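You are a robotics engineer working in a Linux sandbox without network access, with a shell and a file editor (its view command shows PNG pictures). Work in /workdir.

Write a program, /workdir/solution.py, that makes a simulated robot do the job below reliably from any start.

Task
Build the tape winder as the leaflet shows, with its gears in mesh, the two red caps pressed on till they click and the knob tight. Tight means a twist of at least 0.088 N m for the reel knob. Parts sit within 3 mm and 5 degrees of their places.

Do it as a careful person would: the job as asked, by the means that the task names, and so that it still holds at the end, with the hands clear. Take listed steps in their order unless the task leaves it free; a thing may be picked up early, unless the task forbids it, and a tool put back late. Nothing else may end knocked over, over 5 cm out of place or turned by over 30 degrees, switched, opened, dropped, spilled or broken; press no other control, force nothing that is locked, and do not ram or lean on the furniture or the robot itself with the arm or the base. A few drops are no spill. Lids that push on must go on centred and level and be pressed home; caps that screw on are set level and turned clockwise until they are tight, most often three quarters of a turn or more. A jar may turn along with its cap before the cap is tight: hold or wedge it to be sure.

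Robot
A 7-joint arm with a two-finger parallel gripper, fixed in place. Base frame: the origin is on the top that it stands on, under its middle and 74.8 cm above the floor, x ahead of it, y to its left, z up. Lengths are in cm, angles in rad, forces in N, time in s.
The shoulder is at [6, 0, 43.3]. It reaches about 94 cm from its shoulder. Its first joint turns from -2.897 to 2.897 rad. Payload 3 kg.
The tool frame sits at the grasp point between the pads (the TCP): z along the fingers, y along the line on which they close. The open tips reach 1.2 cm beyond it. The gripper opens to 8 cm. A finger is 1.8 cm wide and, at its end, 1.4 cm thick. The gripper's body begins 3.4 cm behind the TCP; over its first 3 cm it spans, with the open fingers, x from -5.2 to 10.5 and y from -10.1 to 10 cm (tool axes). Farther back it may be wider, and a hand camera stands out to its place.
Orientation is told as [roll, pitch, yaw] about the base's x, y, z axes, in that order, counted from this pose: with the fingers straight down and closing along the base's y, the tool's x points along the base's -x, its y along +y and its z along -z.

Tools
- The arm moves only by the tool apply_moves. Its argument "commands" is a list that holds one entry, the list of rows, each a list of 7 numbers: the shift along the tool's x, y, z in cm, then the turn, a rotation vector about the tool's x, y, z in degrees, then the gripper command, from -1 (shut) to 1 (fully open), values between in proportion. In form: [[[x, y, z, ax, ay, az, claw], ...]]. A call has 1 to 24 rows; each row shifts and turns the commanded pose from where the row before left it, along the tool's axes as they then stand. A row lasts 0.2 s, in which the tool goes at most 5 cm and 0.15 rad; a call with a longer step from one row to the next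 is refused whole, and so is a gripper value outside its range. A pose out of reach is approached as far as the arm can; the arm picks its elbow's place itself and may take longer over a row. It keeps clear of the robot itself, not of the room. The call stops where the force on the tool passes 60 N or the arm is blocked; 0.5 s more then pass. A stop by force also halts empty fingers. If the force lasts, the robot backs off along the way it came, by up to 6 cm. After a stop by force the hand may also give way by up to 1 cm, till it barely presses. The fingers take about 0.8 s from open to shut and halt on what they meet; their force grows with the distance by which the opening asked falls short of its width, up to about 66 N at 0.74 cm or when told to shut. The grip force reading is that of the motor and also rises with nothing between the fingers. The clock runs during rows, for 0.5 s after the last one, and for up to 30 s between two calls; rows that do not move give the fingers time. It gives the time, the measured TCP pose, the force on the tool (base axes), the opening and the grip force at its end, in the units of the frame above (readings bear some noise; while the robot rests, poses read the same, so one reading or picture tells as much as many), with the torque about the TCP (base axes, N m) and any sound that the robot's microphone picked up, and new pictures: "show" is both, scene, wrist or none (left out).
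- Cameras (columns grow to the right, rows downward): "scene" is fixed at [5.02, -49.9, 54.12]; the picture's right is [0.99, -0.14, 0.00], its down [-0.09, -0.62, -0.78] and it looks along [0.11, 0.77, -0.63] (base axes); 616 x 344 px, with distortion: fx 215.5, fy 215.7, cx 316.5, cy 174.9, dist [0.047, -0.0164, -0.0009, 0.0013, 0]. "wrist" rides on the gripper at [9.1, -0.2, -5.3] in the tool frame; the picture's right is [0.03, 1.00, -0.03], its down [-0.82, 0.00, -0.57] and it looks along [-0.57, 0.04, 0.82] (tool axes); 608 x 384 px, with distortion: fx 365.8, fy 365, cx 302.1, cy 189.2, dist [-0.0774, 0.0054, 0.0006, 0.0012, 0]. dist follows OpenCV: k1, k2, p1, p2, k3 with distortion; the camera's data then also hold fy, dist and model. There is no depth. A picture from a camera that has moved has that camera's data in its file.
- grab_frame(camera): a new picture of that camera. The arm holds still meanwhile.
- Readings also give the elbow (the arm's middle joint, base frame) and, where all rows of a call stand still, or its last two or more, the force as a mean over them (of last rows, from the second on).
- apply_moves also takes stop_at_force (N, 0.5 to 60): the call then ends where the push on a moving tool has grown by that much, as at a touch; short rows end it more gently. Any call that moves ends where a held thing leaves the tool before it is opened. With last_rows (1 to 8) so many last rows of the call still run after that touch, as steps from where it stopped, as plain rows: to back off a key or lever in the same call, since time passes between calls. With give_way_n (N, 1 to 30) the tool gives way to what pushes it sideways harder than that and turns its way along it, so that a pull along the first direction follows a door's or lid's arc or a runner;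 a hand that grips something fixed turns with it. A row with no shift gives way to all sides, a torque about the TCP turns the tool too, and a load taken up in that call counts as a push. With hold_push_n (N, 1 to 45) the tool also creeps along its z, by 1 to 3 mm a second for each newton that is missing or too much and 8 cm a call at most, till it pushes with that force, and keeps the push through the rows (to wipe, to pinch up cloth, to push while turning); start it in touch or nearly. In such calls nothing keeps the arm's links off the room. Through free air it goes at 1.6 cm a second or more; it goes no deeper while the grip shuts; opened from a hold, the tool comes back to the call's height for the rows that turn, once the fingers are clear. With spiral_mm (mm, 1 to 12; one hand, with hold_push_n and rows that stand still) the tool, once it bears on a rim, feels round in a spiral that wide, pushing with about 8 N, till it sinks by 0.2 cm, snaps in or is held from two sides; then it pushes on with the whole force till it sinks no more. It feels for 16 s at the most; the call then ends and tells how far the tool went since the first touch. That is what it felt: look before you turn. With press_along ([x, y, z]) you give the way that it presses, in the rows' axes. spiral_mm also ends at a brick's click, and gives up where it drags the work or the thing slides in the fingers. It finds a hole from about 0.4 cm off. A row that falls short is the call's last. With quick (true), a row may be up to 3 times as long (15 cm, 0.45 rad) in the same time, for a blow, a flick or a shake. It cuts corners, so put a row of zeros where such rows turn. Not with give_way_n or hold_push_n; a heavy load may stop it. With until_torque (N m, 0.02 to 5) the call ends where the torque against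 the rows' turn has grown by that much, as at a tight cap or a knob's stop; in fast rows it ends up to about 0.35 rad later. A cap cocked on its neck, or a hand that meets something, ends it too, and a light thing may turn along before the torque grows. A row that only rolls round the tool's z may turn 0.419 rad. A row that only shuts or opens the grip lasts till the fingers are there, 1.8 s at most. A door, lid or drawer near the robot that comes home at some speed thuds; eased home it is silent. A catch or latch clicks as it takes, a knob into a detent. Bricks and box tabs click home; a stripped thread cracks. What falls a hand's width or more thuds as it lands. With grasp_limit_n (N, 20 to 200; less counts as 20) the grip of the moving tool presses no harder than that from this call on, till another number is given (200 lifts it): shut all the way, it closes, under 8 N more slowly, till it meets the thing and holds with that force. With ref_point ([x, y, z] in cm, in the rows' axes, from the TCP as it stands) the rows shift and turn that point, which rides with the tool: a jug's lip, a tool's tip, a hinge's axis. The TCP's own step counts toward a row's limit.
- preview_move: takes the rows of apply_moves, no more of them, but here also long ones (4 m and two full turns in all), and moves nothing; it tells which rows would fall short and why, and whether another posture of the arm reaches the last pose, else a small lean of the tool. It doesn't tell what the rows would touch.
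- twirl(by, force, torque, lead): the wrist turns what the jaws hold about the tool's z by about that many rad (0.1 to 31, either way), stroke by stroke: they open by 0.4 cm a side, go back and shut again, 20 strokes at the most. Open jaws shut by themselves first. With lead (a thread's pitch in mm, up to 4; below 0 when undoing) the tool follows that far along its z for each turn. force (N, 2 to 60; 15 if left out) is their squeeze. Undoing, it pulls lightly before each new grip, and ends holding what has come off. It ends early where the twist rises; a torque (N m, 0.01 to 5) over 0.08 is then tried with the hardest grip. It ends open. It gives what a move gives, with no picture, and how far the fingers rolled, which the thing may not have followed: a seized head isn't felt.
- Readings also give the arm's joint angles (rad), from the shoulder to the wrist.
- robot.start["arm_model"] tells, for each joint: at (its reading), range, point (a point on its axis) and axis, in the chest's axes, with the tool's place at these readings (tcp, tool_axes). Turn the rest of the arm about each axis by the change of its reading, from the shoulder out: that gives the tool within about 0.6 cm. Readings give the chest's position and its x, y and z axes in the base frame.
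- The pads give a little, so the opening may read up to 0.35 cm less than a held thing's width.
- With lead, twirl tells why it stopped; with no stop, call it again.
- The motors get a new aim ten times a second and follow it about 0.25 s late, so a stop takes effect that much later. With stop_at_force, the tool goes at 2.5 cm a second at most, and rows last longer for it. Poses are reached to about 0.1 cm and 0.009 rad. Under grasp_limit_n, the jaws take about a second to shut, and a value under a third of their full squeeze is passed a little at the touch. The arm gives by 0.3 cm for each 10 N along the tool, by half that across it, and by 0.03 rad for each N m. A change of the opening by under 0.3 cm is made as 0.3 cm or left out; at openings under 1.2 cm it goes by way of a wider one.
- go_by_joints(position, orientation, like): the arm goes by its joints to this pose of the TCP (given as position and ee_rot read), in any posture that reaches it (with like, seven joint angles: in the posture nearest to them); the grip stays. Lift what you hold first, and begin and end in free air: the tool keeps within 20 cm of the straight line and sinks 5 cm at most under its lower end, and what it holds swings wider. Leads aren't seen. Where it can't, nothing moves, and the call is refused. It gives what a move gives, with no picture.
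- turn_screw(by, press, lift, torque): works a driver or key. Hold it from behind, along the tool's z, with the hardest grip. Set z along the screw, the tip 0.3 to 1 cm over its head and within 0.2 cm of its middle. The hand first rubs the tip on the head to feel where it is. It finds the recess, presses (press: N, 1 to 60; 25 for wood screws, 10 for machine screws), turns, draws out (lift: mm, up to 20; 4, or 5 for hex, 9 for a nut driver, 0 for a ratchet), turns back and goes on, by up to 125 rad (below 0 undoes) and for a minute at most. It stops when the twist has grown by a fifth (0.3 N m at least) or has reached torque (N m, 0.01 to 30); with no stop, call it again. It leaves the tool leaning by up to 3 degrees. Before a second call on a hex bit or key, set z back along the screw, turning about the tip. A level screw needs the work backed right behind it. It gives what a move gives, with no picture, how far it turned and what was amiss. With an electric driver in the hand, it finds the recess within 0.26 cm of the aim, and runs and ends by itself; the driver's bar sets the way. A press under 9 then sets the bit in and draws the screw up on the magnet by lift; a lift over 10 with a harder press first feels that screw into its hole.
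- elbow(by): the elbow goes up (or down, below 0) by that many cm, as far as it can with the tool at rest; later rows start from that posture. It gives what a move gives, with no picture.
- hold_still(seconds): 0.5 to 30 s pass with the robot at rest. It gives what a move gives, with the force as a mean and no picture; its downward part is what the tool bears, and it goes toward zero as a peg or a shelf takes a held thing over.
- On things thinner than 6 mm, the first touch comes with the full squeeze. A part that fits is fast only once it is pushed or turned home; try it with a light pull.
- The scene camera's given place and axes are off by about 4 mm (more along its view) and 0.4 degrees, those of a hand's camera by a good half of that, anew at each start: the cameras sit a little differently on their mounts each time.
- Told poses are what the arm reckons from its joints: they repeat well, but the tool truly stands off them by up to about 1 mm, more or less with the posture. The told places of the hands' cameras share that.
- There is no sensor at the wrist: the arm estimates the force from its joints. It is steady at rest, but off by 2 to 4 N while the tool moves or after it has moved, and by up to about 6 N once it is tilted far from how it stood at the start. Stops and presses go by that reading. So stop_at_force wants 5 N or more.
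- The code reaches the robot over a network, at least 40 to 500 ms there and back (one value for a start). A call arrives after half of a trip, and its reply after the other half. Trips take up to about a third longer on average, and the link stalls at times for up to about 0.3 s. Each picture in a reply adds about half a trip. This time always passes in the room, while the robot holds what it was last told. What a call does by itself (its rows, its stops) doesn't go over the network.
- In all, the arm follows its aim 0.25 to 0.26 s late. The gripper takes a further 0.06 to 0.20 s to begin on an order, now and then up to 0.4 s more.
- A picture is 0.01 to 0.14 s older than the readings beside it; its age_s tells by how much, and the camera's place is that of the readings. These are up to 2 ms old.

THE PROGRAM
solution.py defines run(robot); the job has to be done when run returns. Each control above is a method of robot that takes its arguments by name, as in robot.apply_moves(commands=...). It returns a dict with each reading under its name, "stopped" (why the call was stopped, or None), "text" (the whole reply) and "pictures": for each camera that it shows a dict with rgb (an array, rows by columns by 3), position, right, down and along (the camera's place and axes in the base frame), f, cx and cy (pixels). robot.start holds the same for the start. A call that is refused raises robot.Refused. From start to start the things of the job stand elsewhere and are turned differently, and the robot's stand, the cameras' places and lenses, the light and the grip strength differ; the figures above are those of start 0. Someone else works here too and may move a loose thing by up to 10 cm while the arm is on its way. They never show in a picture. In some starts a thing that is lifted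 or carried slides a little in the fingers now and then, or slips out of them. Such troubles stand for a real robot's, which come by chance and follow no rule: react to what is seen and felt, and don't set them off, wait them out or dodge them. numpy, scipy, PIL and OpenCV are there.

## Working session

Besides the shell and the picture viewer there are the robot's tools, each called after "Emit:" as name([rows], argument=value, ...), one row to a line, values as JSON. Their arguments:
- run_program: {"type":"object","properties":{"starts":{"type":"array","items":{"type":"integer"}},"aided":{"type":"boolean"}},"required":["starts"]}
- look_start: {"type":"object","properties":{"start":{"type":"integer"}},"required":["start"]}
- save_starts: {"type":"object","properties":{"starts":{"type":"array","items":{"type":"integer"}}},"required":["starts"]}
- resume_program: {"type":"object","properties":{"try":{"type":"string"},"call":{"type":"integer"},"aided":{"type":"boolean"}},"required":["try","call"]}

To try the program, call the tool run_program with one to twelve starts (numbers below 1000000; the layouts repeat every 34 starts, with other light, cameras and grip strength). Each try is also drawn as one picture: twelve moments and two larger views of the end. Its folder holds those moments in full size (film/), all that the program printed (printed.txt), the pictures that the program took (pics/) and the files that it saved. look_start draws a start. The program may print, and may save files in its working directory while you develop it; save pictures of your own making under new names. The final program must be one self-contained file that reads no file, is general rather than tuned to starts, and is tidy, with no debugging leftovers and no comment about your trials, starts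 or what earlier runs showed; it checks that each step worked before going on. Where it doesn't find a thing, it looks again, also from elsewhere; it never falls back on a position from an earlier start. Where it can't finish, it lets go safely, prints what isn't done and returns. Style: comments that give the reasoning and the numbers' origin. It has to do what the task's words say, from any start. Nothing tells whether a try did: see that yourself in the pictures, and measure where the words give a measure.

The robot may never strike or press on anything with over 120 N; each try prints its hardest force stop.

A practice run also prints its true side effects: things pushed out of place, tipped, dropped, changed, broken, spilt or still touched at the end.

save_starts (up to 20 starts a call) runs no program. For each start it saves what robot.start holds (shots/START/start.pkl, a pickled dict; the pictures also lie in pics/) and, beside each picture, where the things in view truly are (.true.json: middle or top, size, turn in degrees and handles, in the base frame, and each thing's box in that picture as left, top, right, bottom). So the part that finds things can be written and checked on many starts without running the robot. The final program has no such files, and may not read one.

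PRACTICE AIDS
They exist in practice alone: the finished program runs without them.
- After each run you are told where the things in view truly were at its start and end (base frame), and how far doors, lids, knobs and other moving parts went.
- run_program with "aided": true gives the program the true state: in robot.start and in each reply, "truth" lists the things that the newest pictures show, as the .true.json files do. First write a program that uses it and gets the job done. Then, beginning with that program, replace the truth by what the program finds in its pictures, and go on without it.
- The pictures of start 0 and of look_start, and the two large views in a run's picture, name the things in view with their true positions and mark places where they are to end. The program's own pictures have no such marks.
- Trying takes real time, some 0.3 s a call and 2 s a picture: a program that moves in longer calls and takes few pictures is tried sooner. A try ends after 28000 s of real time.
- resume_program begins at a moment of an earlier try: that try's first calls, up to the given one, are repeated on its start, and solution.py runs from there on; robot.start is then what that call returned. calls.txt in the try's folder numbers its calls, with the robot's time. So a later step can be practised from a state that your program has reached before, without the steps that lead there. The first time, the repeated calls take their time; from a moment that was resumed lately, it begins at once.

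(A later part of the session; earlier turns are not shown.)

```bash
cd /workdir && cat src/g_parts.py; cat dev/debug.py; cat dev/build.sh; cat dev/lg
```

```text
# ---------------------------------------------------------------------------------------------
# The loose parts
# ---------------------------------------------------------------------------------------------

def in_sight(view, points):
    return (view.framed(view.project(points)) & ~behind_fingers(view, points)
            & ~lines_cross(points, view.camera.p, STAND_BOXES))


def best_views(views, spot, count=3):
    """The views that show a spot whole and from nearest."""
    around = spot + 2 * np.vstack([np.eye(3), -np.eye(3)[:2]])

    def demerit(view):
        return 100 * (~in_sight(view, around)).sum() + norm(view.camera.p - spot)

    views = sorted(views, key=demerit)[:count]
    return [view for view in views if demerit(view) < demerit(views[0]) + 60]


class Finder:
    """Finds and measures the loose parts."""

    def __init__(self, room, board_colour):
        self.room, self.board_colour = room, board_colour
        self.dice = np.random.default_rng(0)

    def layers(self, kind, views):
        """The views' likeness to the kind's colour, less that of the mounted parts."""
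        layers = []
        for view in views:
            layer = likeness(view, kind.colour, self.board_colour).copy()
            for thing in self.room.mounted.values():
                inside = thing.silhouette(view)
                if layer[inside].sum() > 0.5 * inside.sum():
                    layer[inside] = 0
            layers.append(layer)
        return layers

    def features(self, kind, views):
        edges = [edge_bearings(view.image) for view in views]
        return [np.float32(np.dstack([e.real, e.imag, layer])) for e, layer in zip(edges, self.layers(kind, views))]

    def rating(self, kind, thing, views):
        """How well a thing is borne out: the share of its edges that show, or nothing if its colour
        doesn't. Black and white stand out less, what with gleams, shadows and the pale bench. A scrap
        at a picture's border counts for nothing, nor does a place where no part can be."""
        room = self.room
        patch = np.mean([(patch_weights(thing, view) * likeness(view, kind.colour, self.board_colour)).sum()
                         for view in views])
        shown = max(in_sight(view, thing.cloud).mean() for view in views)
        free = room.wall_gaps(thing.cloud).min() > 0 and room.floor_gaps(thing.cloud).min() > -0.7
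        return support(thing, views, room.winder) * (patch > (0.4 if kind.colour in HUES else 0.1) and shown > 0.7 and free)

    def spots(self, kind, views, heights):
        """The places with a patch of the kind's colour and size, so high over what is under them.
        The likeliest come first."""
        room, cell, layers = self.room, 0.4, self.layers(kind, views)
        size, found = kind.shape.radius / cell, []
        for height in heights:
            points = room.bench.out(grid(np.arange(-44, 46, cell), np.arange(-26, 24, cell), 0))
            points[..., 2] = room.floor_under(points) + height
            like = plan(views, layers, points, room.mounted.values())[0][..., 0]
            score = cv2.GaussianBlur(like, (0, 0), 0.5 * size) - 1.3 * cv2.GaussianBlur(like, (0, 0), 1.3 * size)
            peaks = (score == cv2.dilate(score, np.ones((7, 7)))) & (score > 0.05) & (room.wall_gaps(points) > 1)
            if height > 2:      # so high up a part can only lie on the winder
                peaks &= (abs(room.base.local(points)) < [12, 6.5, 12]).all(-1)
            found += zip(score[peaks], points[peaks])
        spots = []
        for _, spot in sorted(found, key=lambda t: -t[0]):
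            if (all(norm((spot - other)[:2]) > 1.5 for other in spots) and self.is_vacant(spot)
                    and any(in_sight(view, spot[None]) for view in views)):
                spots.append(spot)
        return spots

    def best_fit(self, kind, views, tries, play):
        """Fits the best of the scored tries. Gives the highest rating and its thing."""
        others = self.room.winder
        fits = [fit(thing, views, play, FINE, others) for _, thing in sorted(tries, key=lambda t: -t[0])[:4]]
        rating, thing = max(((self.rating(kind, thing, views), thing) for thing in fits), key=lambda t: t[0])

        def merit(face):
            # A cap or the knob on its head differs only by the edge of its hole, so each edge counts.
            if kind.two_faced:
                return face.pose.R[2, 2]
            return sum((matches(face, view, others) - CONVINCING).sum() for view in views)

        return rating, max(thing, thing.flipped(), key=merit)

    def standing(self, kind, views, spot):
        """The rating and the likeliest pose of such a part that stands near the spot."""
        room, features = self.room, self.features(kind, views)
        # Near an edge it may stand on either level, or tilted from the one to the other.
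        around = ring(kind.shape.radius + 0.8, 0)[:, :3]
        floors = room.floor_under(spot + around)
        downhill = np.cross(unit((floors - floors.mean()) @ around), Z)
        tilts = (0, 0.2, 0.4) if np.ptp(floors) > 0.1 else (0,)
        steps = np.arange(-0.8 - kind.shape.radius / 2, 0.8 + kind.shape.radius / 2, 0.06)
        shifts = np.vstack([grid(steps, steps, z).reshape(-1, 3)
                            for z in np.arange(floors.min(), floors.max() + 0.1, BOARD_THICKNESS / 3)])
        tries = []
        for tilt, spin in itertools.product(tilts, kind.spins):
            thing = Thing(kind.shape, Pose(turn(tilt * downhill) @ turn(Z * spin)), room.base.scale)
            thing.pose.p += [*(spot - thing.middle)[:2], -thing.cloud[:, 2].min()]
            tries.append(slide(thing, views, features, shifts, room.winder))
        lean = 0.15 if len(tilts) > 1 else 0.01
        return self.best_fit(kind, views, tries, (0.3, 0.3, 0.05 + lean, lean, lean, 0.2))

    def lying(self, kind, views, spot, hints=()):
        """The same for a part that may lie any way up and on anything: of many attitudes, the best
        are varied by ever less."""
        room, features = self.room, self.features(kind, views)
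        steps = np.arange(-1.3, 1.3, 0.1)
        shifts = np.vstack([grid(steps, steps, z).reshape(-1, 3) for z in steps[::2]])
        part = Thing(kind.shape, Pose(), room.base.scale)
        attitudes = [*Rotation.random(150, self.dice).as_matrix(), *turn(np.outer(np.arange(0, 6.3, 0.4), Z))]
        things, tries = [*hints, *(part.around(spot, R) for R in attitudes)], []
        for spread in (0.3, 0.2, 0.12, 0.07, 0):
            tries += [slide(thing, views, features, shifts, room.winder) for thing in things]
            tries = sorted(tries, key=lambda t: -t[0])[:10]
            things = [thing.around(thing.middle, turn(self.dice.normal(0, spread, 3)) @ thing.pose.R)
                      for _, thing in tries * 6]
        rating, thing = self.best_fit(kind, views, tries, [0.3] * 6)
        # With so much freedom more edges match by chance, above all in a single view.
        return rating * (0.88 if len(views) > 1 else 0.75), thing

    def on_spindle(self, step, views):
        """The same for the step's part if it is somewhere on its spindle."""
        base, kind = self.room.base, step.kind
        features, steps = self.features(kind, views), np.linspace(-0.3, 0.3, 11)
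        shifts = np.vstack([grid(steps, steps, z).reshape(-1, 3) for z in steps])
        things = [Thing(kind.shape, Pose(turn(Z * spin), base.place([*step.pin, height])), base.scale)
                  for height in np.arange(step.seat, PIN_TOPS[step.pin], 0.6) for spin in kind.spins]
        tries = [slide(thing, views, features, shifts, self.room.winder) for thing in things]
        return self.best_fit(kind, views, tries, (0.1, 0.1, 0.2, 0.08, 0.08, 0.2))

    def measure(self, step, views, expected):
        """The rating and the pose of the step's part, which should be about as expected."""
        on_pin = norm(self.room.base.local(expected.pose.p)[:2] - step.pin) < 1
        upright = self.on_spindle(step, views) if on_pin else self.standing(step.kind, views, expected.middle)
        if upright[0] > SURE:
            return upright
        lying = self.lying(step.kind, views, expected.middle, [expected])
        return lying if lying[0] > 1.05 * upright[0] else upright

    def sightings(self, kind, views, thorough):
        """Yields ratings and poses of what may be such a part, the likeliest first."""
        room, due = self.room, STEPS[len(self.room.mounted)]
        for spot in self.spots(kind, views, [0.8])[:6]:
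            yield self.standing(kind, best_views(views, spot), spot)
        if thorough and kind is due.kind:
            yield self.on_spindle(due, best_views(views, room.base.place([*due.pin, due.seat])))
        if thorough:
            for spot in self.spots(kind, views, np.arange(0.8, 7.5, 1.1))[:8 if kind is due.kind else 3]:
                yield self.lying(kind, best_views(views, spot), spot)

    def take_stock(self, views):
        """Lists all the parts that lie about: first those that stand, the plainest before the
        fainter, then the rest. The part that is due is the one that may have fallen."""
        room = self.room
        room.loose, needed = [], [step.kind for step in STEPS[len(room.mounted):]]
        for (thorough, enough), kind in itertools.product(((False, SURE), (False, CONVINCING), (True, CONVINCING)), needed):
            if (sum(known is kind for known, _ in room.loose) == needed.count(kind)
                    or kind is needed[0] and enough < SURE and not thorough):
                continue
            best = None
            for rating, thing in self.sightings(kind, views, thorough):
                if rating > enough and self.is_vacant(thing.middle):
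                    enough, best = rating, thing
                if enough > SURE:
                    break
            if best:
                room.loose.append((kind, best))
                log("  stock", "THOROUGH" * thorough, kind.name, enough, best.middle, np.degrees(best.pose.tilt))  #DBG

    def is_vacant(self, spot):
        """Whether no other part is known to be there."""
        room = self.room
        return (all(norm((thing.cloud - spot)[:, :2]).min() > 0.7 and norm(thing.middle - spot) > 1.2
                    for _, thing in room.loose)
                and all(norm(thing.middle - spot) > 0.6 for thing in room.mounted.values()))




import pickle, time
TRACE=[]; SHOTS=[]; TILES=[]; CALLS=[0]; LOG=open('log.txt','w')
np.set_printoptions(precision=2,suppress=True,linewidth=200)
def log(*a):
    print('[%d]'%CALLS[0],*['%.3f'%x if isinstance(x,(float,np.floating)) else np.array(x) if isinstance(x,list) else x for x in a],file=LOG,flush=True)
def show(views,things,others=()):
    for v in views:
        im=v.rgb.copy()
        for t in things:
            for x,y in v.project(t.seen_edges(v,[o for o in others if o is not t])[0]): im[int(round(y)),int(round(x))]=(255,0,255)
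        cv2.putText(im,'%d #%d'%(CALLS[0],getattr(v,'number',-1)),(5,20),0,.6,(255,255,0),2)
        cv2.imwrite('o%03d.png'%len(TILES),im[...,::-1]); TILES.append(1)
class Spy:
    def __init__(s,r): s.r=r; s.start=r.start; s.Refused=r.Refused
    def __getattr__(s,n):
        def f(**k):
            try: o=getattr(s.r,n)(**k)
            except s.Refused as e: log('REFUSED',n,e); raise
            CALLS[0]+=1; s.last=o
            st=o.get('stopped')
            if 'position' in o: TRACE.append((CALLS[0],n,{k:o.get(k) for k in ('position','ee_rot','wrist_force','wrist_torque','gripper_width','gripper_force','joint angles','time_s')}))
            if o.get('heard') or (st and 'as was asked' not in st) or 'out of reach' in o['text']: log('   !',n,o.get('heard'),st,'out of reach' in o['text'],o.get('position'))
            return o
        return f
_look=Arm.look
def look(self):
    v=_look(self); o=self.robot.last; v.number=len(SHOTS)
    SHOTS.append(dict(o['pictures']['wrist'],tool=(self.pose.R,self.pose.p),w=self.opening,truth=o.get('truth'),tag=CALLS[0]))
    return v
Arm.look=look
STATES={}
def checkpoint(b):
    r=b.room; P=lambda p:(p.R,p.p)
    STATES[CALLS[0]]=dict(base=(P(r.base.pose),r.base.scale),bench=P(r.bench),board=r.board,leaflet=P(r.leaflet),lw=r.leaflet_width,mount=P(b.arm.mount),col=b.finder.board_colour,
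        loose=[(KINDS.index(k),P(t.pose)) for k,t in r.loose],mounted=[(STEPS.index(s),P(t.pose)) for s,t in r.mounted.items()],aim=P(b.arm.aim),
        start={k:b.robot.start[k] for k in ('arm_model','chest axes','chest position','ee_rot','position')})
    pickle.dump(STATES,open('states.pkl','wb'))
def restore(b,S):
    P=lambda p:Pose(*p); sc=S['base'][1]; b.arm.linkage=Linkage(S['start']); b.arm.mount=P(S['mount'])
    r=b.room=Room(b.arm,Thing(BASE,P(S['base'][0]),sc)); r.bench,r.board,r.leaflet,r.leaflet_width=P(S['bench']),S['board'],P(S['leaflet']),S['lw']
    r.loose=[(KINDS[k],Thing(KINDS[k].shape,P(p),sc)) for k,p in S['loose']]; r.mounted={STEPS[k]:Thing(STEPS[k].kind.shape,P(p),sc) for k,p in S['mounted']}
    b.finder=Finder(r,S['col']); b.arm.claw=b.arm.opening/4-1; b.robot.start.update(S['start'])
_run=run
def run(robot):
    t=time.time()
    try: _run(Spy(robot))
    finally:
        for s in SHOTS: s['rgb']=cv2.imencode('.png',s['rgb'])[1]
        pickle.dump(SHOTS,open('shots.pkl','wb')); pickle.dump(TRACE,open('trace.pkl','wb')); log('real',time.time()-t,'cpu',time.process_time())
#!/bin/bash
cd /workdir; cat src/[a-z]_*.py "$@" > solution.py; python3 -c "import ast;ast.parse(open('solution.py').read())" && wc -l solution.py
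#!/bin/bash
# lg run from to
awk -v a=${2:-0} -v b=${3:-9999} '{n=substr($1,2)+0; if (substr($1,1,1)!="[") n=last; last=n; if (n>=a && n<=b) print}' /workdir/runs/$1/log.txt | grep "^\[" | grep -v -e stock | uniq | sed -e 's/time_s.*//' | cut -c1-${W:-200}
```

```bash
cd /workdir && cat src/a_geometry.py src/b_shapes.py
```

```text
"""Builds the tape winder as its leaflet shows.

The hand camera is calibrated on the winder's base. Every part is then found by its colour,
measured by fitting its drawing to the edges in the pictures, taken, measured again between the
fingers and lowered on to its spindle under a force stop. Units are cm, rad and N.
"""
import itertools
from dataclasses import dataclass, replace

import cv2
import numpy as np
from scipy.spatial.transform import Rotation

# ---------------------------------------------------------------------------------------------
# Poses and pictures
# ---------------------------------------------------------------------------------------------

X, Y, Z = np.eye(3)
FINGERS_DOWN = np.diag([-1.0, 1.0, -1.0])   # the tool's axes at roll = pitch = yaw = 0


def turn(vector):
    return Rotation.from_rotvec(vector).as_matrix()


def turn_vector(matrix):
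    return Rotation.from_matrix(matrix).as_rotvec()


def tool_axes(roll, pitch, yaw):
    return Rotation.from_euler("xyz", [roll, pitch, yaw]).as_matrix() @ FINGERS_DOWN


def norm(v):
    return np.linalg.norm(v, axis=-1)


def unit(v):
    return v / np.maximum(norm(v), 1e-12)[..., None]


def wrap(angle, period=2 * np.pi):
    return (angle + period / 2) % period - period / 2


class Pose:
    """A frame: its axes are the columns of R, its origin is p."""

    def __init__(self, R=np.eye(3), p=(0, 0, 0)):
        self.R, self.p = np.array(R, float), np.array(p, float)

    def __matmul__(self, other):
        return Pose(self.R @ other.R, self.R @ other.p + self.p)

    def inv(self):
        return Pose(self.R.T, -self.R.T @ self.p)

    def out(self, points):
        return np.asarray(points, float) @ self.R.T + self.p

    def into(self, points):
        return (np.asarray(points, float) - self.p) @ self.R

    def shifted(self, by):
        return Pose(self.R, self.p + by)

    def toward(self, other, share):
        swing = turn(share * turn_vector(other.R @ self.R.T))
        return Pose(swing @ self.R, self.p + share * (other.p - self.p))

    def angle_to(self, other):
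        return norm(turn_vector(other.R @ self.R.T))

    @property
    def yaw(self):
        return np.arctan2(self.R[1, 0], self.R[0, 0])

    @property
    def tilt(self):
        return np.arccos(np.clip(self.R[2, 2], -1, 1))


class View:
    """A picture with its camera. `mount` is the camera's true pose in its told one; all views of
    the hand camera share that object, so that a calibration also corrects the earlier ones."""

    def __init__(self, picture, mount=Pose(), tool=None, opening=8.0):
        self.rgb = np.ascontiguousarray(picture["rgb"])
        self.image = cv2.GaussianBlur(self.rgb.astype(np.float32), (0, 0), 0.6)
        axes = np.column_stack([picture["right"], picture["down"], picture["along"]])
        self.told = Pose(turn(turn_vector(axes)), picture["position"])
        self.focal = np.array([picture["f"], picture.get("fy", picture["f"])])
        self.middle = np.array([picture["cx"], picture["cy"]])
        self.dist = np.array(picture.get("dist", np.zeros(5)), float)
        self.mount, self.tool, self.opening = mount, tool, opening
        self.held = None        # the thing between the fingers, which hides what is behind it
        self.likenesses = {}

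    @property
    def camera(self):
        return self.told @ self.mount

    def project(self, points):
        q = self.camera.into(points)
        depth = np.maximum(q[..., 2], 1e-2)
        x, y = q[..., 0] / depth, q[..., 1] / depth
        k1, k2, p1, p2, k3 = self.dist
        x, y = np.clip(x, -4, 4), np.clip(y, -4, 4)
        rr = np.minimum(x * x + y * y, 4.0)     # the lens model folds back outside the picture
        gain = 1 + rr * (k1 + rr * (k2 + rr * k3))
        bent = [x * gain + 2 * p1 * x * y + p2 * (rr + 2 * x * x),
                y * gain + 2 * p2 * x * y + p1 * (rr + 2 * y * y)]
        return np.stack(bent, -1) * self.focal + self.middle

    def on_level(self, pixel, height):
        """The point at that height which the pixel shows."""
        lens = np.array([[self.focal[0], 0, self.middle[0]],
                         [0, self.focal[1], self.middle[1]], [0, 0, 1]])
        flat = cv2.undistortPoints(np.array([[pixel]], float), lens, self.dist)[0, 0]
        ray = self.camera.R @ [*flat, 1.0]
        return self.camera.p + ray * (height - self.camera.p[2]) / min(ray[2], -1e-3)

    def framed(self, pixels, border=3):
        return np.all((pixels > border) & (pixels < np.array(self.rgb.shape[1::-1]) - 1 - border), -1)


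def sample(image, pixels, method=cv2.INTER_LINEAR):
    """The image's values at a table of pixel places."""
    pixels = pixels.astype(np.float32)
    return cv2.remap(image, pixels[..., 0], pixels[..., 1], method, borderMode=cv2.BORDER_REPLICATE)


# ---------------------------------------------------------------------------------------------
# Drawings: every thing is a stack of upright cylinders and prisms
# ---------------------------------------------------------------------------------------------

SPACING = 0.12      # between the points of an edge: about 3 pixels at working distance


def line(a, b, spacing=SPACING):
    """Points along an edge. Each row holds the point and the edge's direction."""
    a, b = np.array(a, float), np.array(b, float)
    n = max(1, round(norm(b - a) / spacing))
    return np.c_[a + np.outer((np.arange(n) + 0.5) / n, b - a), np.tile(unit(b - a), (n, 1))]


def loop(corners, z, spacing=SPACING):
    return np.vstack([line([*a, z], [*b, z], spacing) for a, b in zip(corners, np.roll(corners, -1, 0))])


def ring(radius, z, at=(0, 0)):
    a = np.linspace(0, 2 * np.pi, int(2 * np.pi * radius / SPACING) + 1, endpoint=False)
    c, s = np.cos(a), np.sin(a)
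    return np.c_[at[0] + radius * c, at[1] + radius * s, 0 * a + z, -s, c, 0 * a]


def oblong(x0, x1, half_width):
    return np.array([[x0, -half_width], [x1, -half_width], [x1, half_width], [x0, half_width]])


def square(side):
    return oblong(-side / 2, side / 2, side / 2)


def cogs(count, *widths):
    """Outline with so many cogs, one of them on the x axis. Their width is given at some radii."""
    flank = [(r, np.arcsin(width / 2 / r)) for r, width in widths]
    cog = [(r, -a) for r, a in flank] + flank[::-1]
    return np.array([[r * np.cos(a + at), r * np.sin(a + at)]
                     for at in np.arange(count) * 2 * np.pi / count for r, a in cog])


def teeth(count):
    pitch = 0.125 * count       # the gears' module is 2.5 mm
    return cogs(count, (pitch - 0.315, 0.42), (pitch, 0.34), (pitch + 0.247, 0.125))


class Cylinder:
    SKIN = 0.012    # taken off in sight tests, so that a solid doesn't hide its own visible edges

    def __init__(self, radius, z0, z1, at=(0, 0)):
        self.radius, self.z0, self.z1, self.at = radius, z0, z1, np.array(at, float)
        self.rims = np.vstack([ring(radius, z0, at), ring(radius, z1, at)])

    def edges(self, eye):
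        away = eye[:2] - self.at
        if norm(away) < 1.05 * self.radius:
            return self.rims
        grazing = np.arctan2(away[1], away[0]) + np.array([-1, 1]) * np.arccos(self.radius / norm(away))
        sides = self.at + self.radius * np.c_[np.cos(grazing), np.sin(grazing)]
        return np.vstack([self.rims] + [line([*q, self.z0], [*q, self.z1]) for q in sides])

    def span(self, points, eye):
        """From which share to which the lines from the points to the eye run in the cylinder."""
        start, way = points[:, :2] - self.at, eye - points
        aa = np.maximum((way[:, :2] ** 2).sum(1), 1e-12)
        nearest = -(start * way[:, :2]).sum(1) / aa
        half = np.sqrt(np.maximum(nearest ** 2 - ((start ** 2).sum(1) - (self.radius - self.SKIN) ** 2) / aa, 0))
        rise = np.where(abs(way[:, 2]) < 1e-9, 1e-9, way[:, 2])
        faces = (np.array([[self.z0 + self.SKIN], [self.z1 - self.SKIN]]) - points[:, 2]) / rise
        return (np.maximum(np.maximum(nearest - half, faces.min(0)), 0),
                np.minimum(np.minimum(nearest + half, faces.max(0)), 1))

    def hides(self, points, eye):
        enter, leave = self.span(points, eye)
        return leave > enter


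class Prism(Cylinder):
    """Its outline has one radius in each direction from its middle."""

    def __init__(self, corners, z0, z1, spacing=SPACING):
        at = corners.mean(0)
        super().__init__(norm(corners - at).max(), z0, z1, at)
        self.corners = corners
        self.rims = np.vstack([loop(corners, z0, spacing), loop(corners, z1, spacing)])
        self.uprights = np.array([line([*q, z0], [*q, z1], 1.5 * spacing) for q in corners])
        sides = unit(np.roll(corners, -1, 0) - corners)
        self.after = np.c_[sides[:, 1], -sides[:, 0]]       # outward normals beside each corner
        self.before = np.roll(self.after, 1, 0)
        outline = loop(corners, 0, 0.02)[:, :2] - at
        bearings = np.arctan2(outline[:, 1], outline[:, 0])
        self.bearings, self.radii = np.sort(bearings), norm(outline)[np.argsort(bearings)]

    def edges(self, eye):
        away = eye[:2] - self.corners
        sharp = (self.before * self.after).sum(1) < 0.3
        grazed = (self.before * away).sum(1) * (self.after * away).sum(1) < 0
        return np.vstack([self.rims, self.uprights[sharp | grazed].reshape(-1, 6)])

    def hides(self, points, eye):
        enter, leave = self.span(points, eye)
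        hidden = leave > enter
        shares = np.linspace(enter[hidden], leave[hidden], 14, axis=1)[..., None]
        q = (points[hidden, None] + shares * (eye - points[hidden, None]))[..., :2] - self.at
        limit = np.interp(np.arctan2(q[..., 1], q[..., 0]), self.bearings, self.radii)
        hidden[hidden] = (norm(q) < limit - self.SKIN).any(1)
        return hidden


class Shape:
    """Solids, and marks on their faces such as the mouths of holes."""

    def __init__(self, solids, marks=()):
        self.solids, self.marks = solids, list(marks)
        self.height = max(s.z1 for s in solids)
        walls = np.vstack([np.c_[s.rims[:, :2], np.full(len(s.rims), z)] for s in solids
                           for z in np.linspace(s.z0, s.z1, int((s.z1 - s.z0) / 0.5) + 2)])
        self.cloud = walls[np.unique(np.round(walls / 0.3), axis=0, return_index=True)[1]]
        self.middle = (self.cloud.max(0) + self.cloud.min(0)) / 2
        self.radius = norm((self.cloud - self.middle)[:, :2]).max()


@dataclass(eq=False)
class Thing:
    """A drawing at a place and a size."""
    shape: Shape
    pose: Pose
    scale: float

    def at(self, pose):
        return Thing(self.shape, pose, self.scale)

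    def around(self, middle, R):
        """The thing with its middle there and these axes."""
        return self.at(Pose(R, middle - R @ self.shape.middle * self.scale))

    def flipped(self):
        return self.around(self.middle, self.pose.R @ turn(np.pi * X))

    def place(self, points):
        return self.pose.out(np.asarray(points) * self.scale)

    def local(self, points):
        return self.pose.into(points) / self.scale

    @property
    def cloud(self):
        return self.place(self.shape.cloud)

    @property
    def middle(self):
        return self.place(self.shape.middle)

    def hides(self, points, eye):
        points, eye = self.local(points), self.local(eye)
        return np.any([s.hides(points, eye) for s in self.shape.solids], 0)

    def seen_edges(self, view, others=()):
        """Points and directions of the edges that the view should show."""
        eye = view.camera.p
        edges = np.vstack([s.edges(self.local(eye)) for s in self.shape.solids] + self.shape.marks)
        points, directions = self.place(edges[:, :3]), edges[:, 3:] @ self.pose.R.T
        seen = view.framed(view.project(points)) & ~behind_fingers(view, points)
        for thing in filter(None, (self, view.held, *others)):
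            seen[seen] = ~thing.hides(points[seen], eye)
        return points[seen], directions[seen]

    def silhouette(self, view):
        mask = np.zeros(view.rgb.shape[:2], np.uint8)
        for solid in self.shape.solids:
            pixels = np.round(view.project(self.place(solid.rims[:, :3]))).astype(np.int32)
            cv2.fillConvexPoly(mask, cv2.convexHull(pixels), 1)
        return mask > 0


TIP = 1.2           # the fingertips reach so far beyond the TCP


def finger_boxes(opening):
    """Low and high corners, in the tool's frame, of boxes round the fingers. These are 1.8 by
    1.4 cm at their ends and thicken toward the hand."""
    boxes = []
    for z0, z1, half, thick in ((0.2, TIP, 0.9, 1.6), (-1.0, 0.2, 0.95, 2.1), (-3.4, -1.0, 1.05, 2.7)):
        inner, outer = opening / 2, opening / 2 + thick
        boxes += [[[-half, inner, z0], [half, outer, z1]], [[-half, -outer, z0], [half, -inner, z1]]]
    return np.array(boxes)


def lines_cross(points, eye, boxes):
    """Which of the lines from the points to the eye run through one of the boxes."""
    way = (eye - points)[:, None, None]
    shares = (boxes - points[:, None, None]) / np.where(abs(way) < 1e-9, 1e-9, way)
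    return (np.maximum(shares.min(2).max(-1), 0) < np.minimum(shares.max(2).min(-1), 1)).any(1)


def behind_fingers(view, points):
    # The millimetre of margin keeps the fingers' own outline from being taken for a part's.
    boxes = finger_boxes(view.opening) + [[-0.1], [0.1]]
    return lines_cross(view.tool.into(points), view.tool.into(view.camera.p), boxes)


# ---------------------------------------------------------------------------------------------
# The kit. Measured from close pictures and given for a base plate 20 cm long; all of it scales
# with the plate. The base's x runs from the crank to the roller, its y toward the leaflet.
# ---------------------------------------------------------------------------------------------

CRANK_PIN, IDLER_PIN, REEL_PIN, ROLLER_PIN = (-6.192, 0), (-2.13, 0), (0.93, 0), (7.609, -1.602)
PIN_TOPS = {CRANK_PIN: 5.75, IDLER_PIN: 3.35, REEL_PIN: 7.8, ROLLER_PIN: 6.55}
PLATE_TOP = 1.4
BOARD_MIDDLE, BOARD_THICKNESS = np.array([0, -4.8, 0]), 0.82


def spindle(at, shoulder, tip_radius):
    return [Cylinder(0.776, 1.54, 1.57, at), Cylinder(0.394, 1.57, shoulder, at),
            Cylinder(tip_radius, shoulder + 0.1, PIN_TOPS[at] - 0.08, at)]


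def bored(solids, *radii):
    return Shape(solids, [ring(r, z) for r in radii for z in (0, solids[-1].z1)])


def gear(count, height):
    return bored([Prism(teeth(count), 0, 0.985), Cylinder(1.045, 0.985, 2.39),
                  Prism(square(1.385), 2.39, height)], 0.43)


BASE = Shape([Prism(oblong(-9.969, 9.969, 4.418), 0.35, 1.325, 0.3),
              *spindle(CRANK_PIN, 5.0, 0.277), *spindle(IDLER_PIN, 2.59, 0.277), *spindle(REEL_PIN, 7.02, 0.25),
              Cylinder(0.693, 1.42, 3.77, ROLLER_PIN), Cylinder(0.394, 3.77, 6.48, ROLLER_PIN)])


@dataclass
class Grip:
    """Where the pads can bear on a part."""
    width: float
    tips: float         # height of the fingertips over its foot: 2 mm clear of what is under them
    flats: tuple = ()   # bearings in degrees along which the pads may close; any if there are none
    at: tuple = (0, 0)


@dataclass(eq=False)
class Kind:
    name: str
    colour: str
    shape: Shape
    grips: list         # it is mounted by the first; the others serve to move it or to stand it up
    period: float = 0   # degrees of spin after which it is the same again; 0 if it is round
    two_faced: bool = False     # it may go on either way up

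    @property
    def spins(self):
        """The spins that have to be tried when it is sought, 2.5 mm apart at its rim."""
        return np.arange(0, np.radians(self.period) or 1e-3, 0.25 / self.shape.radius)


QUARTERS = (0, 90, 180, 270)
GAPS = tuple(range(15, 360, 30))    # across two gaps of a small gear, each pad bears on two teeth
LARGE_GEAR = Kind("large gear", "white", gear(20, 3.39),
                  [Grip(1.4, 2.55, QUARTERS), Grip(2.1, 1.2), Grip(5.45, 0.18)], 90)
REEL_GEAR = Kind("reel gear", "blue", gear(12, 3.99),
                 [Grip(1.4, 2.6, QUARTERS), Grip(2.1, 1.2), Grip(3.4, 0.18, GAPS)], 90)
IDLER = Kind("idler gear", "yellow", bored([Prism(teeth(12), 0, 0.985)], 0.43),
             [Grip(3.4, 0.18, GAPS)], 30, two_faced=True)
CAP = Kind("red cap", "red", Shape([Cylinder(0.746, 0, 1.04)], [ring(0.3, 0)]), [Grip(1.5, 0.18)])
CRANK = Kind("crank", "black",
             Shape([Cylinder(1.342, 0, 0.98), Prism(oblong(-3.66, -1.1, 0.63), 0, 0.75),
                    Cylinder(0.69, 1.05, 3.42, (-3.0, 0))], [loop(square(1.48), z) for z in (0, 0.98)]),
             [Grip(2.7, 0.18, (90, 270)), Grip(1.4, 1.6, at=(-3.0, 0))], 360)
ROLLER = Kind("guide roller", "brass",
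              bored([Cylinder(1.085, 0, 0.27), Cylinder(0.79, 0.27, 1.92), Cylinder(1.085, 1.92, 2.19)], 0.43),
              [Grip(2.2, 0.18)], two_faced=True)
LOWER_FLANGE = Kind("lower flange", "orange",
                    Shape([Cylinder(2.785, 0, 0.28), Cylinder(1.186, 0.28, 1.685)],
                          [loop(square(1.485), z) for z in (0, 1.685)]),
                    [Grip(2.4, 0.45), Grip(5.6, -0.3)], 90)
COIL = Kind("tape coil", "black", bored([Cylinder(2.39, 0, 1.335)], 1.25, 1.39),
            [Grip(4.8, 0.22)], two_faced=True)
UPPER_FLANGE = Kind("upper flange", "teal",
                    bored([Cylinder(2.785, 0, 0.28), Cylinder(0.975, 0.28, 1.28)], 0.425),
                    [Grip(2.0, 0.45), Grip(5.6, -0.3)])
KNOB = Kind("reel knob", "black",       # its ribs show only in the outline of its foot
            Shape([Prism(cogs(18, (1.31, 0.28), (1.4, 0.19)), 0, 0.001), Cylinder(1.33, 0.001, 1.28)], [ring(0.3, 0)]),
            [Grip(2.75, 0.2)], 20)
KINDS = (LARGE_GEAR, REEL_GEAR, IDLER, CAP, CRANK, ROLLER, LOWER_FLANGE, COIL, UPPER_FLANGE, KNOB)


@dataclass(eq=False)
class Step:
    kind: Kind
    pin: tuple
    seat: float         # height of the part's foot over the board once it is home


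# The leaflet's pictures 2 to 10, in their order.
STEPS = (Step(LARGE_GEAR, CRANK_PIN, 1.6), Step(REEL_GEAR, REEL_PIN, 1.6),
         Step(IDLER, IDLER_PIN, 1.6), Step(CAP, IDLER_PIN, 2.65),
         Step(ROLLER, ROLLER_PIN, 3.8), Step(CRANK, CRANK_PIN, 4.0), Step(CAP, CRANK_PIN, 5.05),
         Step(LOWER_FLANGE, REEL_PIN, 4.0), Step(COIL, REEL_PIN, 4.3),
         Step(UPPER_FLANGE, REEL_PIN, 5.7), Step(KNOB, REEL_PIN, 7.1))
```

```bash
cd /workdir && cat src/c_fit.py src/d_find.py; ls runs | tail -15; ls dev
```

```text
# ---------------------------------------------------------------------------------------------
# Fitting drawings to pictures
# ---------------------------------------------------------------------------------------------

COARSE_TO_FINE = (7, 5, 3.5, 2.5, 1.5, 1.5)     # pixels within which edges are sought, round by round
FINE = (3, 2, 1.5, 1.5)
FAR_TO_FINE = (24, 20, 16, 13, 10, 8) + COARSE_TO_FINE
# Of a thing's edges 40 to 80% show in a picture; a drawing laid on something else gets up to 30%.
# Where a thing is known to be, a fair share is enough.
FAIR, CONVINCING, SURE = 0.25, 0.34, 0.48


def match_edges(view, points, directions, reach):
    """Seeks a colour step across each edge point. Gives how many pixels off it lies, how distinct
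    it is (0 to 1), and how many pixels a shift of the point by a cm along each axis would make."""
    if not len(points):
        return np.zeros(0), np.zeros(0), np.zeros((0, 3))
    pixels = view.project(points)
    slopes = (view.project(points[:, None] + 0.01 * np.eye(3)) - pixels[:, None]) * 100
    along = unit(np.einsum("ni,nij->nj", directions, slopes))
    across = np.c_[-along[:, 1], along[:, 0]]
    offsets = np.arange(-reach - 1, reach + 1.01, 0.5)
    track = pixels[:, None] + across[:, None] * offsets[:, None]
    left, right = (sample(view.image, track + side * along[:, None], cv2.INTER_CUBIC) for side in (-1, 1))
    profile = (left + right) / 2
    step = norm(profile[:, 2:] - profile[:, :-2])
    peaks = (step[:, 1:-1] >= step[:, :-2]) & (step[:, 1:-1] > step[:, 2:])
    # An edge that crosses the track aslant also differs from left to right, and isn't this one.
    aslant = norm(left - right)[:, 2:-2]
    distinct = peaks * step[:, 1:-1] ** 2 / (step[:, 1:-1] ** 2 + aslant ** 2 + 7.0 ** 2)
    best = (distinct * step[:, 1:-1] ** 0.25 * np.exp(-(offsets[2:-2] / reach) ** 2)).argmax(1)
    rows = np.arange(len(points))
    a, b, c = (step[rows, best + k] for k in range(3))
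    miss = offsets[best + 2] + np.clip(0.25 * (a - c) / np.minimum(a - 2 * b + c, -1e-6), -0.25, 0.25)
    return miss, distinct[rows, best], np.einsum("nij,nj->ni", slopes, across)


def robust_step(slopes, misses, weights, reach, prior_slopes, prior_misses):
    """Least squares in which edges far from the consensus count little. The prior's rows come in
    standard deviations; one edge point is worth about one pixel, as neighbours share their errors."""
    step = np.zeros(slopes.shape[1])
    for width in (0.6, 0.4, 0.25, 0.25):
        w = weights / (1 + ((misses - slopes @ step) / (width * reach)) ** 2)
        step = np.linalg.solve(slopes.T @ (slopes * w[:, None]) + prior_slopes.T @ prior_slopes,
                               slopes.T @ (w * misses) + prior_slopes.T @ prior_misses)
    return step


def fit(thing, views, play, reaches=COARSE_TO_FINE, others=(), axes=np.eye(3)):
    """Moves a thing on to its edges in the views. `play` tells how far off it is expected to be:
    three shifts along `axes` and three turns about them."""
    first = thing.pose
    stiffness = np.kron(np.eye(2), axes.T) / np.array(play, float)[:, None]
    for reach in reaches:
        rows = []
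        for view in views:
            points, directions = thing.seen_edges(view, others)
            miss, weight, slope = match_edges(view, points, directions, reach)
            rows.append(np.c_[slope, np.cross(points - thing.pose.p, slope), miss, weight])
        rows = np.vstack(rows)
        back = np.r_[first.p - thing.pose.p, turn_vector(first.R @ thing.pose.R.T)]
        step = robust_step(rows[:, :6], rows[:, 6], rows[:, 7], reach, stiffness, stiffness @ back)
        thing = thing.at(Pose(turn(step[3:]) @ thing.pose.R, thing.pose.p + step[:3]))
    return thing


def matches(thing, view, others=()):
    """How well the view bears out each point of a thing's edges, from 0 to 1."""
    miss, weight, _ = match_edges(view, *thing.seen_edges(view, others), 2)
    return weight * np.exp(-(miss / 0.8) ** 2)


def support(thing, views, others=()):
    """Which share of a thing's edges the views bear out."""
    points = np.concatenate([matches(thing, view, others) for view in views])
    return points.sum() / max(len(points), 20)


def calibrate(base, views):
    """Fits the base's pose, the kit's scale and the camera's seat on its mount together. The views
    need different turns and leans of the hand, or the last can't be told from the first."""
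    mount = views[0].mount
    # The mount is said to be off by some 2.5 mm and a quarter degree; the base lies level.
    stiffness = np.diag(1 / np.array([3, 3, 1, 0.003, 0.003, 0.2, 0.05] + [0.25] * 3 + [0.005] * 3))
    for reach in FAR_TO_FINE:
        rows = []
        for view in views:
            points, directions = base.seen_edges(view)
            miss, weight, slope = match_edges(view, points, directions, reach)
            arm, camera = points - base.pose.p, view.camera
            rows.append(np.c_[slope, np.cross(arm, slope), (arm * slope).sum(1), -slope @ camera.R,
                              -np.cross(points - camera.p, slope) @ camera.R, miss, weight])
        rows = np.vstack(rows)
        back = np.r_[0, 0, 0, np.cross(base.pose.R[:, 2], Z), 0, -mount.p, -turn_vector(mount.R)]
        step = robust_step(rows[:, :13], rows[:, 13], rows[:, 14], reach, stiffness, stiffness @ back)
        base = Thing(BASE, Pose(turn(step[3:6]) @ base.pose.R, base.pose.p + step[:3]), base.scale * (1 + step[6]))
        moved = mount @ Pose(turn(step[10:]), step[7:10])
        mount.R, mount.p = moved.R, moved.p
    return base


# ---------------------------------------------------------------------------------------------
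# Finding things
# ---------------------------------------------------------------------------------------------

def spot_base(view, about=0.0, board_share=0.6):
    """The base's rough pose, turned by less than a right angle from `about`. On a plan drawn from
    the picture it is a green oblong near the back edge of a larger blue one, the board."""
    cell = 0.5
    grid = np.arange(-100, 100, cell)
    pixels = view.project(np.dstack([*np.meshgrid(grid, grid), np.full((len(grid),) * 2, 1.5)]))
    shown = view.framed(pixels)
    r, g, b = np.log(sample(view.image, pixels) + 10).transpose(2, 0, 1)
    green, blue = (tint - np.median(tint[shown]) for tint in (g - (r + b) / 2, b - r))
    layers = np.float32(np.dstack([green.clip(-0.03, 0.15), blue.clip(-0.05, 0.2), shown]) * shown[..., None])
    u, v = np.meshgrid(np.arange(0, 110, cell), np.arange(-45, 55, cell))
    best = (-1, None)
    for yaw in about + np.radians(np.arange(-90, 90, 3)):
        frame = Pose(turn(Z * yaw))
        plan = sample(layers, (frame.out(np.dstack([u, v, 0 * u]))[..., :2] - grid[0]) / cell)

        def mean(du, dv, length, width):
            sums = cv2.blur(plan, (int(length / cell) | 1, int(width / cell) | 1))
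            sums = np.roll(sums, (-int(dv / cell), -int(du / cell)), (0, 1))
            return sums[..., :2] / np.maximum(sums[..., 2:], 0.5)

        plate = mean(0, 0, 19, 8.5) - (mean(0, 6.5, 19, 2) + mean(0, -6.5, 19, 2)
                                       + mean(12.5, 0, 2, 8) + mean(-12.5, 0, 2, 8)) / 4
        board = mean(0, -5, 62, 28) - (mean(0, 12, 58, 3) + mean(0, -21.5, 58, 3)
                                       + mean(35, -5, 3, 26) + mean(-35, -5, 3, 26)) / 4
        score = (plate[..., 0] + board_share * board[..., 1]) * ((u > 35) & (u < 72) & (v > -22) & (v < 38))
        k = np.unravel_index(score.argmax(), score.shape)
        if score[k] > best[0]:
            best = (score[k], Pose(frame.R, frame.out([u[k], v[k], 0.3])))
    return best[1]


def plan(views, layers, points, hiders=()):
    """The mean of what the views show at a table of points; `layers` holds an image for each view."""
    total, count = 0, 1e-6
    for view, layer in zip(views, layers):
        pixels = view.project(points)
        shown = view.framed(pixels)
        shown[shown] = ~behind_fingers(view, points[shown])
        for thing in hiders:
            shown[shown] = ~thing.hides(points[shown], view.camera.p)
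        total = total + np.atleast_3d(sample(layer, pixels)) * shown[..., None]
        count = count + shown[..., None]
    return np.float32(total / count), count[..., 0] > 0.5


def grid(xs, ys, z):
    return np.dstack([*np.meshgrid(xs, ys), np.full((len(ys), len(xs)), z)])


def measure_board(views, bench):
    """The board's low and high corner in the base's frame, and its colour. Its edges lie where its
    blue gives way most sharply to the bench's warm grey."""
    images = [view.image for view in views]
    colours, shown = plan(views, images, bench.out(grid(np.arange(-28, 29), np.arange(-17, 8), 0)))
    board_colour, reaches = np.median(colours[shown], 0), []
    for side, expected, half in ((np.pi, 32, 12), (-np.pi / 2, 14.4, 28), (0, 32, 12), (np.pi / 2, 14.4, 28)):
        outward = expected + np.arange(-3.5, 3.5, 0.1)
        frame = bench @ Pose(turn(Z * side), BOARD_MIDDLE)
        colours, shown = plan(views, images, frame.out(grid(outward, np.arange(-half, half, 0.5), 0)))
        warmth = np.log(colours + 10) @ [1.3, 0, -1]
        steps = np.clip(warmth[:, 4:] - warmth[:, :-4], -0.2, 0.2) * shown[:, 4:] * shown[:, :-4]
        reaches.append(outward[2 + steps.sum(0).argmax()])
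    return BOARD_MIDDLE + [[-reaches[0], -reaches[1], -BOARD_THICKNESS], [*reaches[2:], 0]], board_colour


def measure_leaflet(views, bench):
    """How clearly the sheet's lower edge shows, its middle in the bench's frame, and its length. It
    is a bright margin behind a line of shadow, 38 to 46 cm long."""
    cell = 0.2
    us, vs = np.arange(-50, 50, cell), np.arange(10.4, 40, cell)
    colours, shown = plan(views, [view.image for view in views], bench.out(grid(us, vs, -0.26)))
    layers = np.float32(np.dstack([np.log(colours[..., 0] + 10), shown]))
    lines = []
    for yaw in np.radians(np.arange(-26, 26, 0.5)):
        points = Pose(turn(Z * yaw)).out(grid(np.arange(-45, 45), np.arange(2, 30, cell), -BOARD_THICKNESS))
        light, seen = sample(layers, (points[..., :2] - [us[0], vs[0]]) / cell).transpose(2, 0, 1)
        seen = seen[3:] * seen[:-3] > 0.99
        steps = np.clip(light[3:] - light[:-3], -0.3, 0.3) * seen
        # The printed lines farther up the sheet are steps too, but there is no bare bench before them.
        score = cv2.blur(steps - np.roll(cv2.blur(abs(steps), (1, 11)), 11, 0), (43, 1)).max(1)
        k = score.argmax()
        lines.append((score[k], yaw, points[k], (steps[k] - 0.15) * seen[k]))
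    clarity, yaw, points, evidence = max(lines, key=lambda t: t[0])
    # Where an end is out of sight several stretches fit about equally well, and all of them count.
    sums = {(a, b): evidence[a:b + 1].sum() for a in range(52) for b in range(a + 38, min(a + 47, 90))}
    ends = np.array([stretch for stretch, total in sums.items() if total > max(sums.values()) - 0.2])
    left, right = points[ends.min()], points[ends.max()]
    return clarity, Pose(turn(Z * yaw), (left + right) / 2), norm(right - left) + 2


# In degrees, with the board taken as grey. From light to light they stray by up to 12.
HUES = {"red": 5, "orange": 22, "brass": 36, "yellow": 42, "teal": 182, "blue": 221}


def likeness(view, colour, board_colour):
    """How much each pixel looks like that colour, from 0 to 1."""
    if colour not in view.likenesses:
        rgb = (view.image + 5) / (board_colour + 5)
        chroma = rgb @ np.exp(2j * np.pi / 3 * np.arange(3)) / rgb.max(-1)
        vivid = np.clip((abs(chroma) - 0.22) / 0.12, 0, 1)
        if colour in HUES:
            like = vivid * np.clip((24 - abs(wrap(np.angle(chroma, deg=True) - HUES[colour], 360))) / 8, 0, 1)
        else:
            # Black and white are judged against some 10 cm round about, which takes out the arm's shadow.
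            grey = view.image.mean(-1)
            size = int(10 * view.focal[0] / max(view.camera.p[2], 10) / 4) | 1
            ground = cv2.resize(cv2.medianBlur(np.uint8(grey[::4, ::4]), size), grey.shape[::-1])
            contrast = np.log((grey + 10) / (ground + 10.0))
            like = (1 - vivid) * np.clip((contrast - 0.05 if colour == "white" else -contrast - 0.15) / 0.25, 0, 1)
        view.likenesses[colour] = np.float32(like)
    return view.likenesses[colour]


def edge_bearings(image):
    """Each pixel's edge as a complex number: its size tells how distinct the edge is, and its angle
    is twice the bearing along it, so that it doesn't matter which side is the brighter."""
    slopes = (cv2.Sobel(image, -1, 1, 0) + 1j * cv2.Sobel(image, -1, 0, 1)) / 4
    return -(slopes ** 2).sum(-1) / ((abs(slopes) ** 2).sum(-1) + 12.0 ** 2)


def patch_weights(thing, view):
    """Weights that sum to 1 over a thing's silhouette, and to -1 over a band of 5 mm round it."""
    inside = thing.silhouette(view)
    size = int(view.focal[0] / norm(thing.middle - view.camera.p)) | 1
    band = (cv2.dilate(np.uint8(inside), np.ones((size, size))) > 0) & ~inside
    return np.float32(inside / max(inside.sum(), 1) - band / max(band.sum(), 1))


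def slide(thing, views, features, shifts, others):
    """The thing at that one of the shifts where its edges and its patch of colour match the views
    best, and how well they do."""
    score = 0
    for view, feature in zip(views, features):
        points, directions = thing.seen_edges(view, others)
        if len(points) < 10:
            continue
        pixels = view.project(points)
        bearings = (unit(view.project(points + 0.01 * directions) - pixels) @ [1, 1j]) ** 2 / len(points)
        template = np.zeros(feature.shape, np.float32)
        template[..., 2] = 0.5 * patch_weights(thing, view)
        columns, rows = np.round(pixels).astype(int).T
        np.add.at(template[..., :2], (rows, columns), np.c_[bearings.real, bearings.imag])
        moves = view.project(thing.middle + shifts) - view.project(thing.middle)
        pad = int(abs(moves).max()) + 2
        x, y, w, h = cv2.boundingRect(np.uint8(template[..., 2] != 0))
        window = cv2.getRectSubPix(feature, (w + 2 * pad, h + 2 * pad), (x + (w - 1) / 2, y + (h - 1) / 2))
        score = score + sample(cv2.matchTemplate(window, template[y:y + h, x:x + w], cv2.TM_CCORR),
                               (moves + pad)[None])[0]
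    return np.max(score), thing.at(thing.pose.shifted(shifts[np.argmax(score)]))


018_start7
019_start7
020_start1
020_start22
021_start18
022_start1
022_start16
022_start18
022_start19
022_start2
022_start22
022_start23
022_start28
022_start29
022_start6
_res.py
base0.py
build.sh
calib.pkl
collect.py
debug.py
ed.py
exp1.py
exp2.py
exp3.py
exp4.py
exp5.py
findbase.py
layouts.pkl
lg
lib.py
m.png
m1.png
m2.png
m_base.py
m_leaf.py
m_parts.py
metro.py
mont.py
mount0.pkl
mv.py
o0.txt
o1.txt
ov.py
probe.py
resume.py
room.py
room2.py
survey.py
survey2.py
t1.py
t10.py
t11.py
t12.py
t13.py
t14.py
t15.py
t16.py
t17.py
t18.py
t2.py
t3.py
t4.py
t4b.py
t5.py
t6.py
t7.py
t8.py
t9.py
vis.py
```

```bash
cd /workdir && grep -n "lower flange" runs/022_start28/log.txt | grep -v stock | head; W=220 dev/lg 022_start28 | awk '/lower flange/{f=1} f' | head -90
```

```text
142:[306] lower flange
161:[360] lower flange
183:[409] lower flange
202:[455] lower flange
216:[484] lower flange
230:[512] lower flange
244:[540] lower flange
258:[568] lower flange
272:[596] lower flange
[306] lower flange
[311]   close 0.765 [82.95 18.16  1.08] [-0.19 -0.19  0.41] 0.409 detour 0.176
[317]   grip [ 0.08  0.02 -0.  ] -0.125 38.100
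[325]   put down [57.95 -3.25  1.09] 0.506
[331]   close 0.674 [57.91 -3.27  1.14] [-0.04 -0.02  0.08] 0.054 detour 0.000
[337]   grip [-0.   -0.01  0.03] -0.125 39.200
[338]   mount gaps 0.668 1.460 0.232
[344]   held 0.498 [-0.05  0.03  0.39] [-0.16 -1.35 -1.85] 2.160
[344]   base 0.518 1 [ 0.02  0.01 -0.12] [-0.    0.07 -0.07]
[344]   gear 1.098 0.736
[344]   gear 0.067 0.461
[347]   over [ 0.05 -0.02  0.22]
[348]   down [-0.07  0.04  1.45] [ 0.7 -1.5 -0.5] 2.160 38.600
[349]   down [0.   0.01 0.72] [0.  1.1 3. ] 2.160 38.800
[350]   down [0.03 0.01 0.64] [-3.  -1.3  7.5] 2.160 38.600
[351]   down [0.02 0.02 0.61] [-1.8 -1.1  5.8] 2.160 38.300
[352]   down [0.02 0.03 0.6 ] [-3.9 -2.2  7.8] 2.160 38.100
[353] TROUBLE it doesn't go down on its spindle 2.160
[358]    ! apply_moves None stopped in row 8: the force on the tool passed its limit at 88 N (the readings are from after the stop); the commanded pose is now the measured one False [57.7  -3.58  2.91]
[360] lower flange
[374]   base 0.471 11 [ 0.81 -4.93 -0.04] [-0.01  0.03 -7.31]
[374]   gear 2.119 0.520
[374]   gear 2.126 0.436
[379]   close 0.782 [57.62 -3.48  1.06] [-0.04 -0.02  0.05] 0.218 detour 0.000
[385]   grip [-0.02 -0.08  0.04] -0.105 37.800
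[386]   mount gaps 0.646 1.448 0.697
[392]   held 0.621 [ 0.03 -0.01  0.01] [-0.06 -0.01  0.3 ] 2.180
[392]   base 0.466 1 [ 0.01 -0.02 -0.09] [ 0.05  0.07 -0.13]
[392]   gear 2.196 0.678
[392]   gear 2.072 0.495
[395]   over [ 0.03 -0.    0.23]
[396]   down [-0.01  0.04  1.05] [-0.5 -2.8  0.4] 2.180 37.300
[397]   down [-0.01  0.03  1.03] [-3.2 -4.   6.5] 2.180 38.200
[398]   down [-0.02  0.03  1.02] [-1.5 -2.6  4.6] 2.180 37.800
[399]   down [0.01 0.04 0.58] [-1.7 -3.   4.7] 2.180 38.300
[400]   down [0.04 0.04 0.56] [-1.5 -2.   4. ] 2.180 37.400
[401] TROUBLE it doesn't go down on its spindle 2.180
[409] lower flange
[422]   base 0.524 1 [-0.19  0.17 -0.05] [ 0.03 -0.15  0.12]
[422]   gear 2.216 0.530
[422]   gear 2.757 0.059
[427]   close 0.443 [39.23 11.21  3.43] [-0.07  0.    0.08] 1.433 detour 0.000
[433]   grip [ 0.02 -0.01  0.04] -0.125 38.200
[434]   mount gaps 0.600 1.442 0.562
[441]   held 0.645 [0.1  0.01 0.07] [-0.01  2.84 -0.08] 2.160
[441]   base 0.272 11 [ 5.81 21.46 -0.03] [ 0.05  0.24 12.82]
[441]   gear 2.216 0.000
[441]   gear 9.464 0.099
[448]   over [ 0.01 -0.16  0.22]
[449]   down [-0.01 -0.11  3.08] [ 0.7 -0.8 -0.3] 2.160 38.300
[450]   down [ 0.16  0.14 -2.36] [ 1.  -0.8 -1.3] 2.160 38.100
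[453] TROUBLE the hand can't get there 3.070
[455] lower flange
[469]   base 0.494 11 [ -2.82 -20.14  -0.01] [ -0.06   0.02 -14.19]
[469]   gear 4.884 0.521
[469]   gear 16.327 0.156
[482]   base 0.460 1 [ 0.03  0.01 -0.02] [-0.06  0.03 -0.02]
[482]   gear 4.948 0.504
[482]   gear 18.053 0.170
[482] TROUBLE it is nowhere to be seen 7.960
[484] lower flange
[497]   base 0.484 1 [-0.02 -0.01 -0.02] [-0.03 -0.09 -0.01]
[497]   gear 4.810 0.537
[497]   gear 19.138 0.145
[510]   base 0.502 1 [ 0.03  0.01 -0.04] [-0.02 -0.07  0.03]
[510]   gear 4.960 0.519
[510]   gear 22.184 0.145
[510] TROUBLE it is nowhere to be seen 7.960
[512] lower flange
[525]   base 0.448 1 [ 0.   -0.   -0.04] [-0.03  0.02 -0.05]
[525]   gear 4.951 0.504
[525]   gear 18.401 0.168
[538]   base 0.497 1 [-0.02  0.01 -0.04] [ 0.   -0.13  0.05]
[538]   gear 4.802 0.525
[538]   gear 19.211 0.151
[538] TROUBLE it is nowhere to be seen 7.960
[540] lower flange
[553]   base 0.501 1 [ 0.02 -0.01 -0.04] [-0.03 -0.05  0.  ]
[553]   gear 5.031 0.516
[553]   gear 20.399 0.151
[566]   base 0.442 1 [-0.01 -0.01 -0.03] [ 0.01 -0.01  0.  ]
[566]   gear 4.916 0.505
[566]   gear 18.802 0.156
[566] TROUBLE it is nowhere to be seen 7.960
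[568] lower flange
[581]   base 0.491 1 [-0.01  0.02 -0.05] [-0.01 -0.13 -0.03]
[581]   gear 4.988 0.552
[581]   gear 19.369 0.148
[594]   base 0.488 1 [ 0.01 -0.01 -0.02] [-0.04 -0.    0.03]
[594]   gear 5.066 0.509
```

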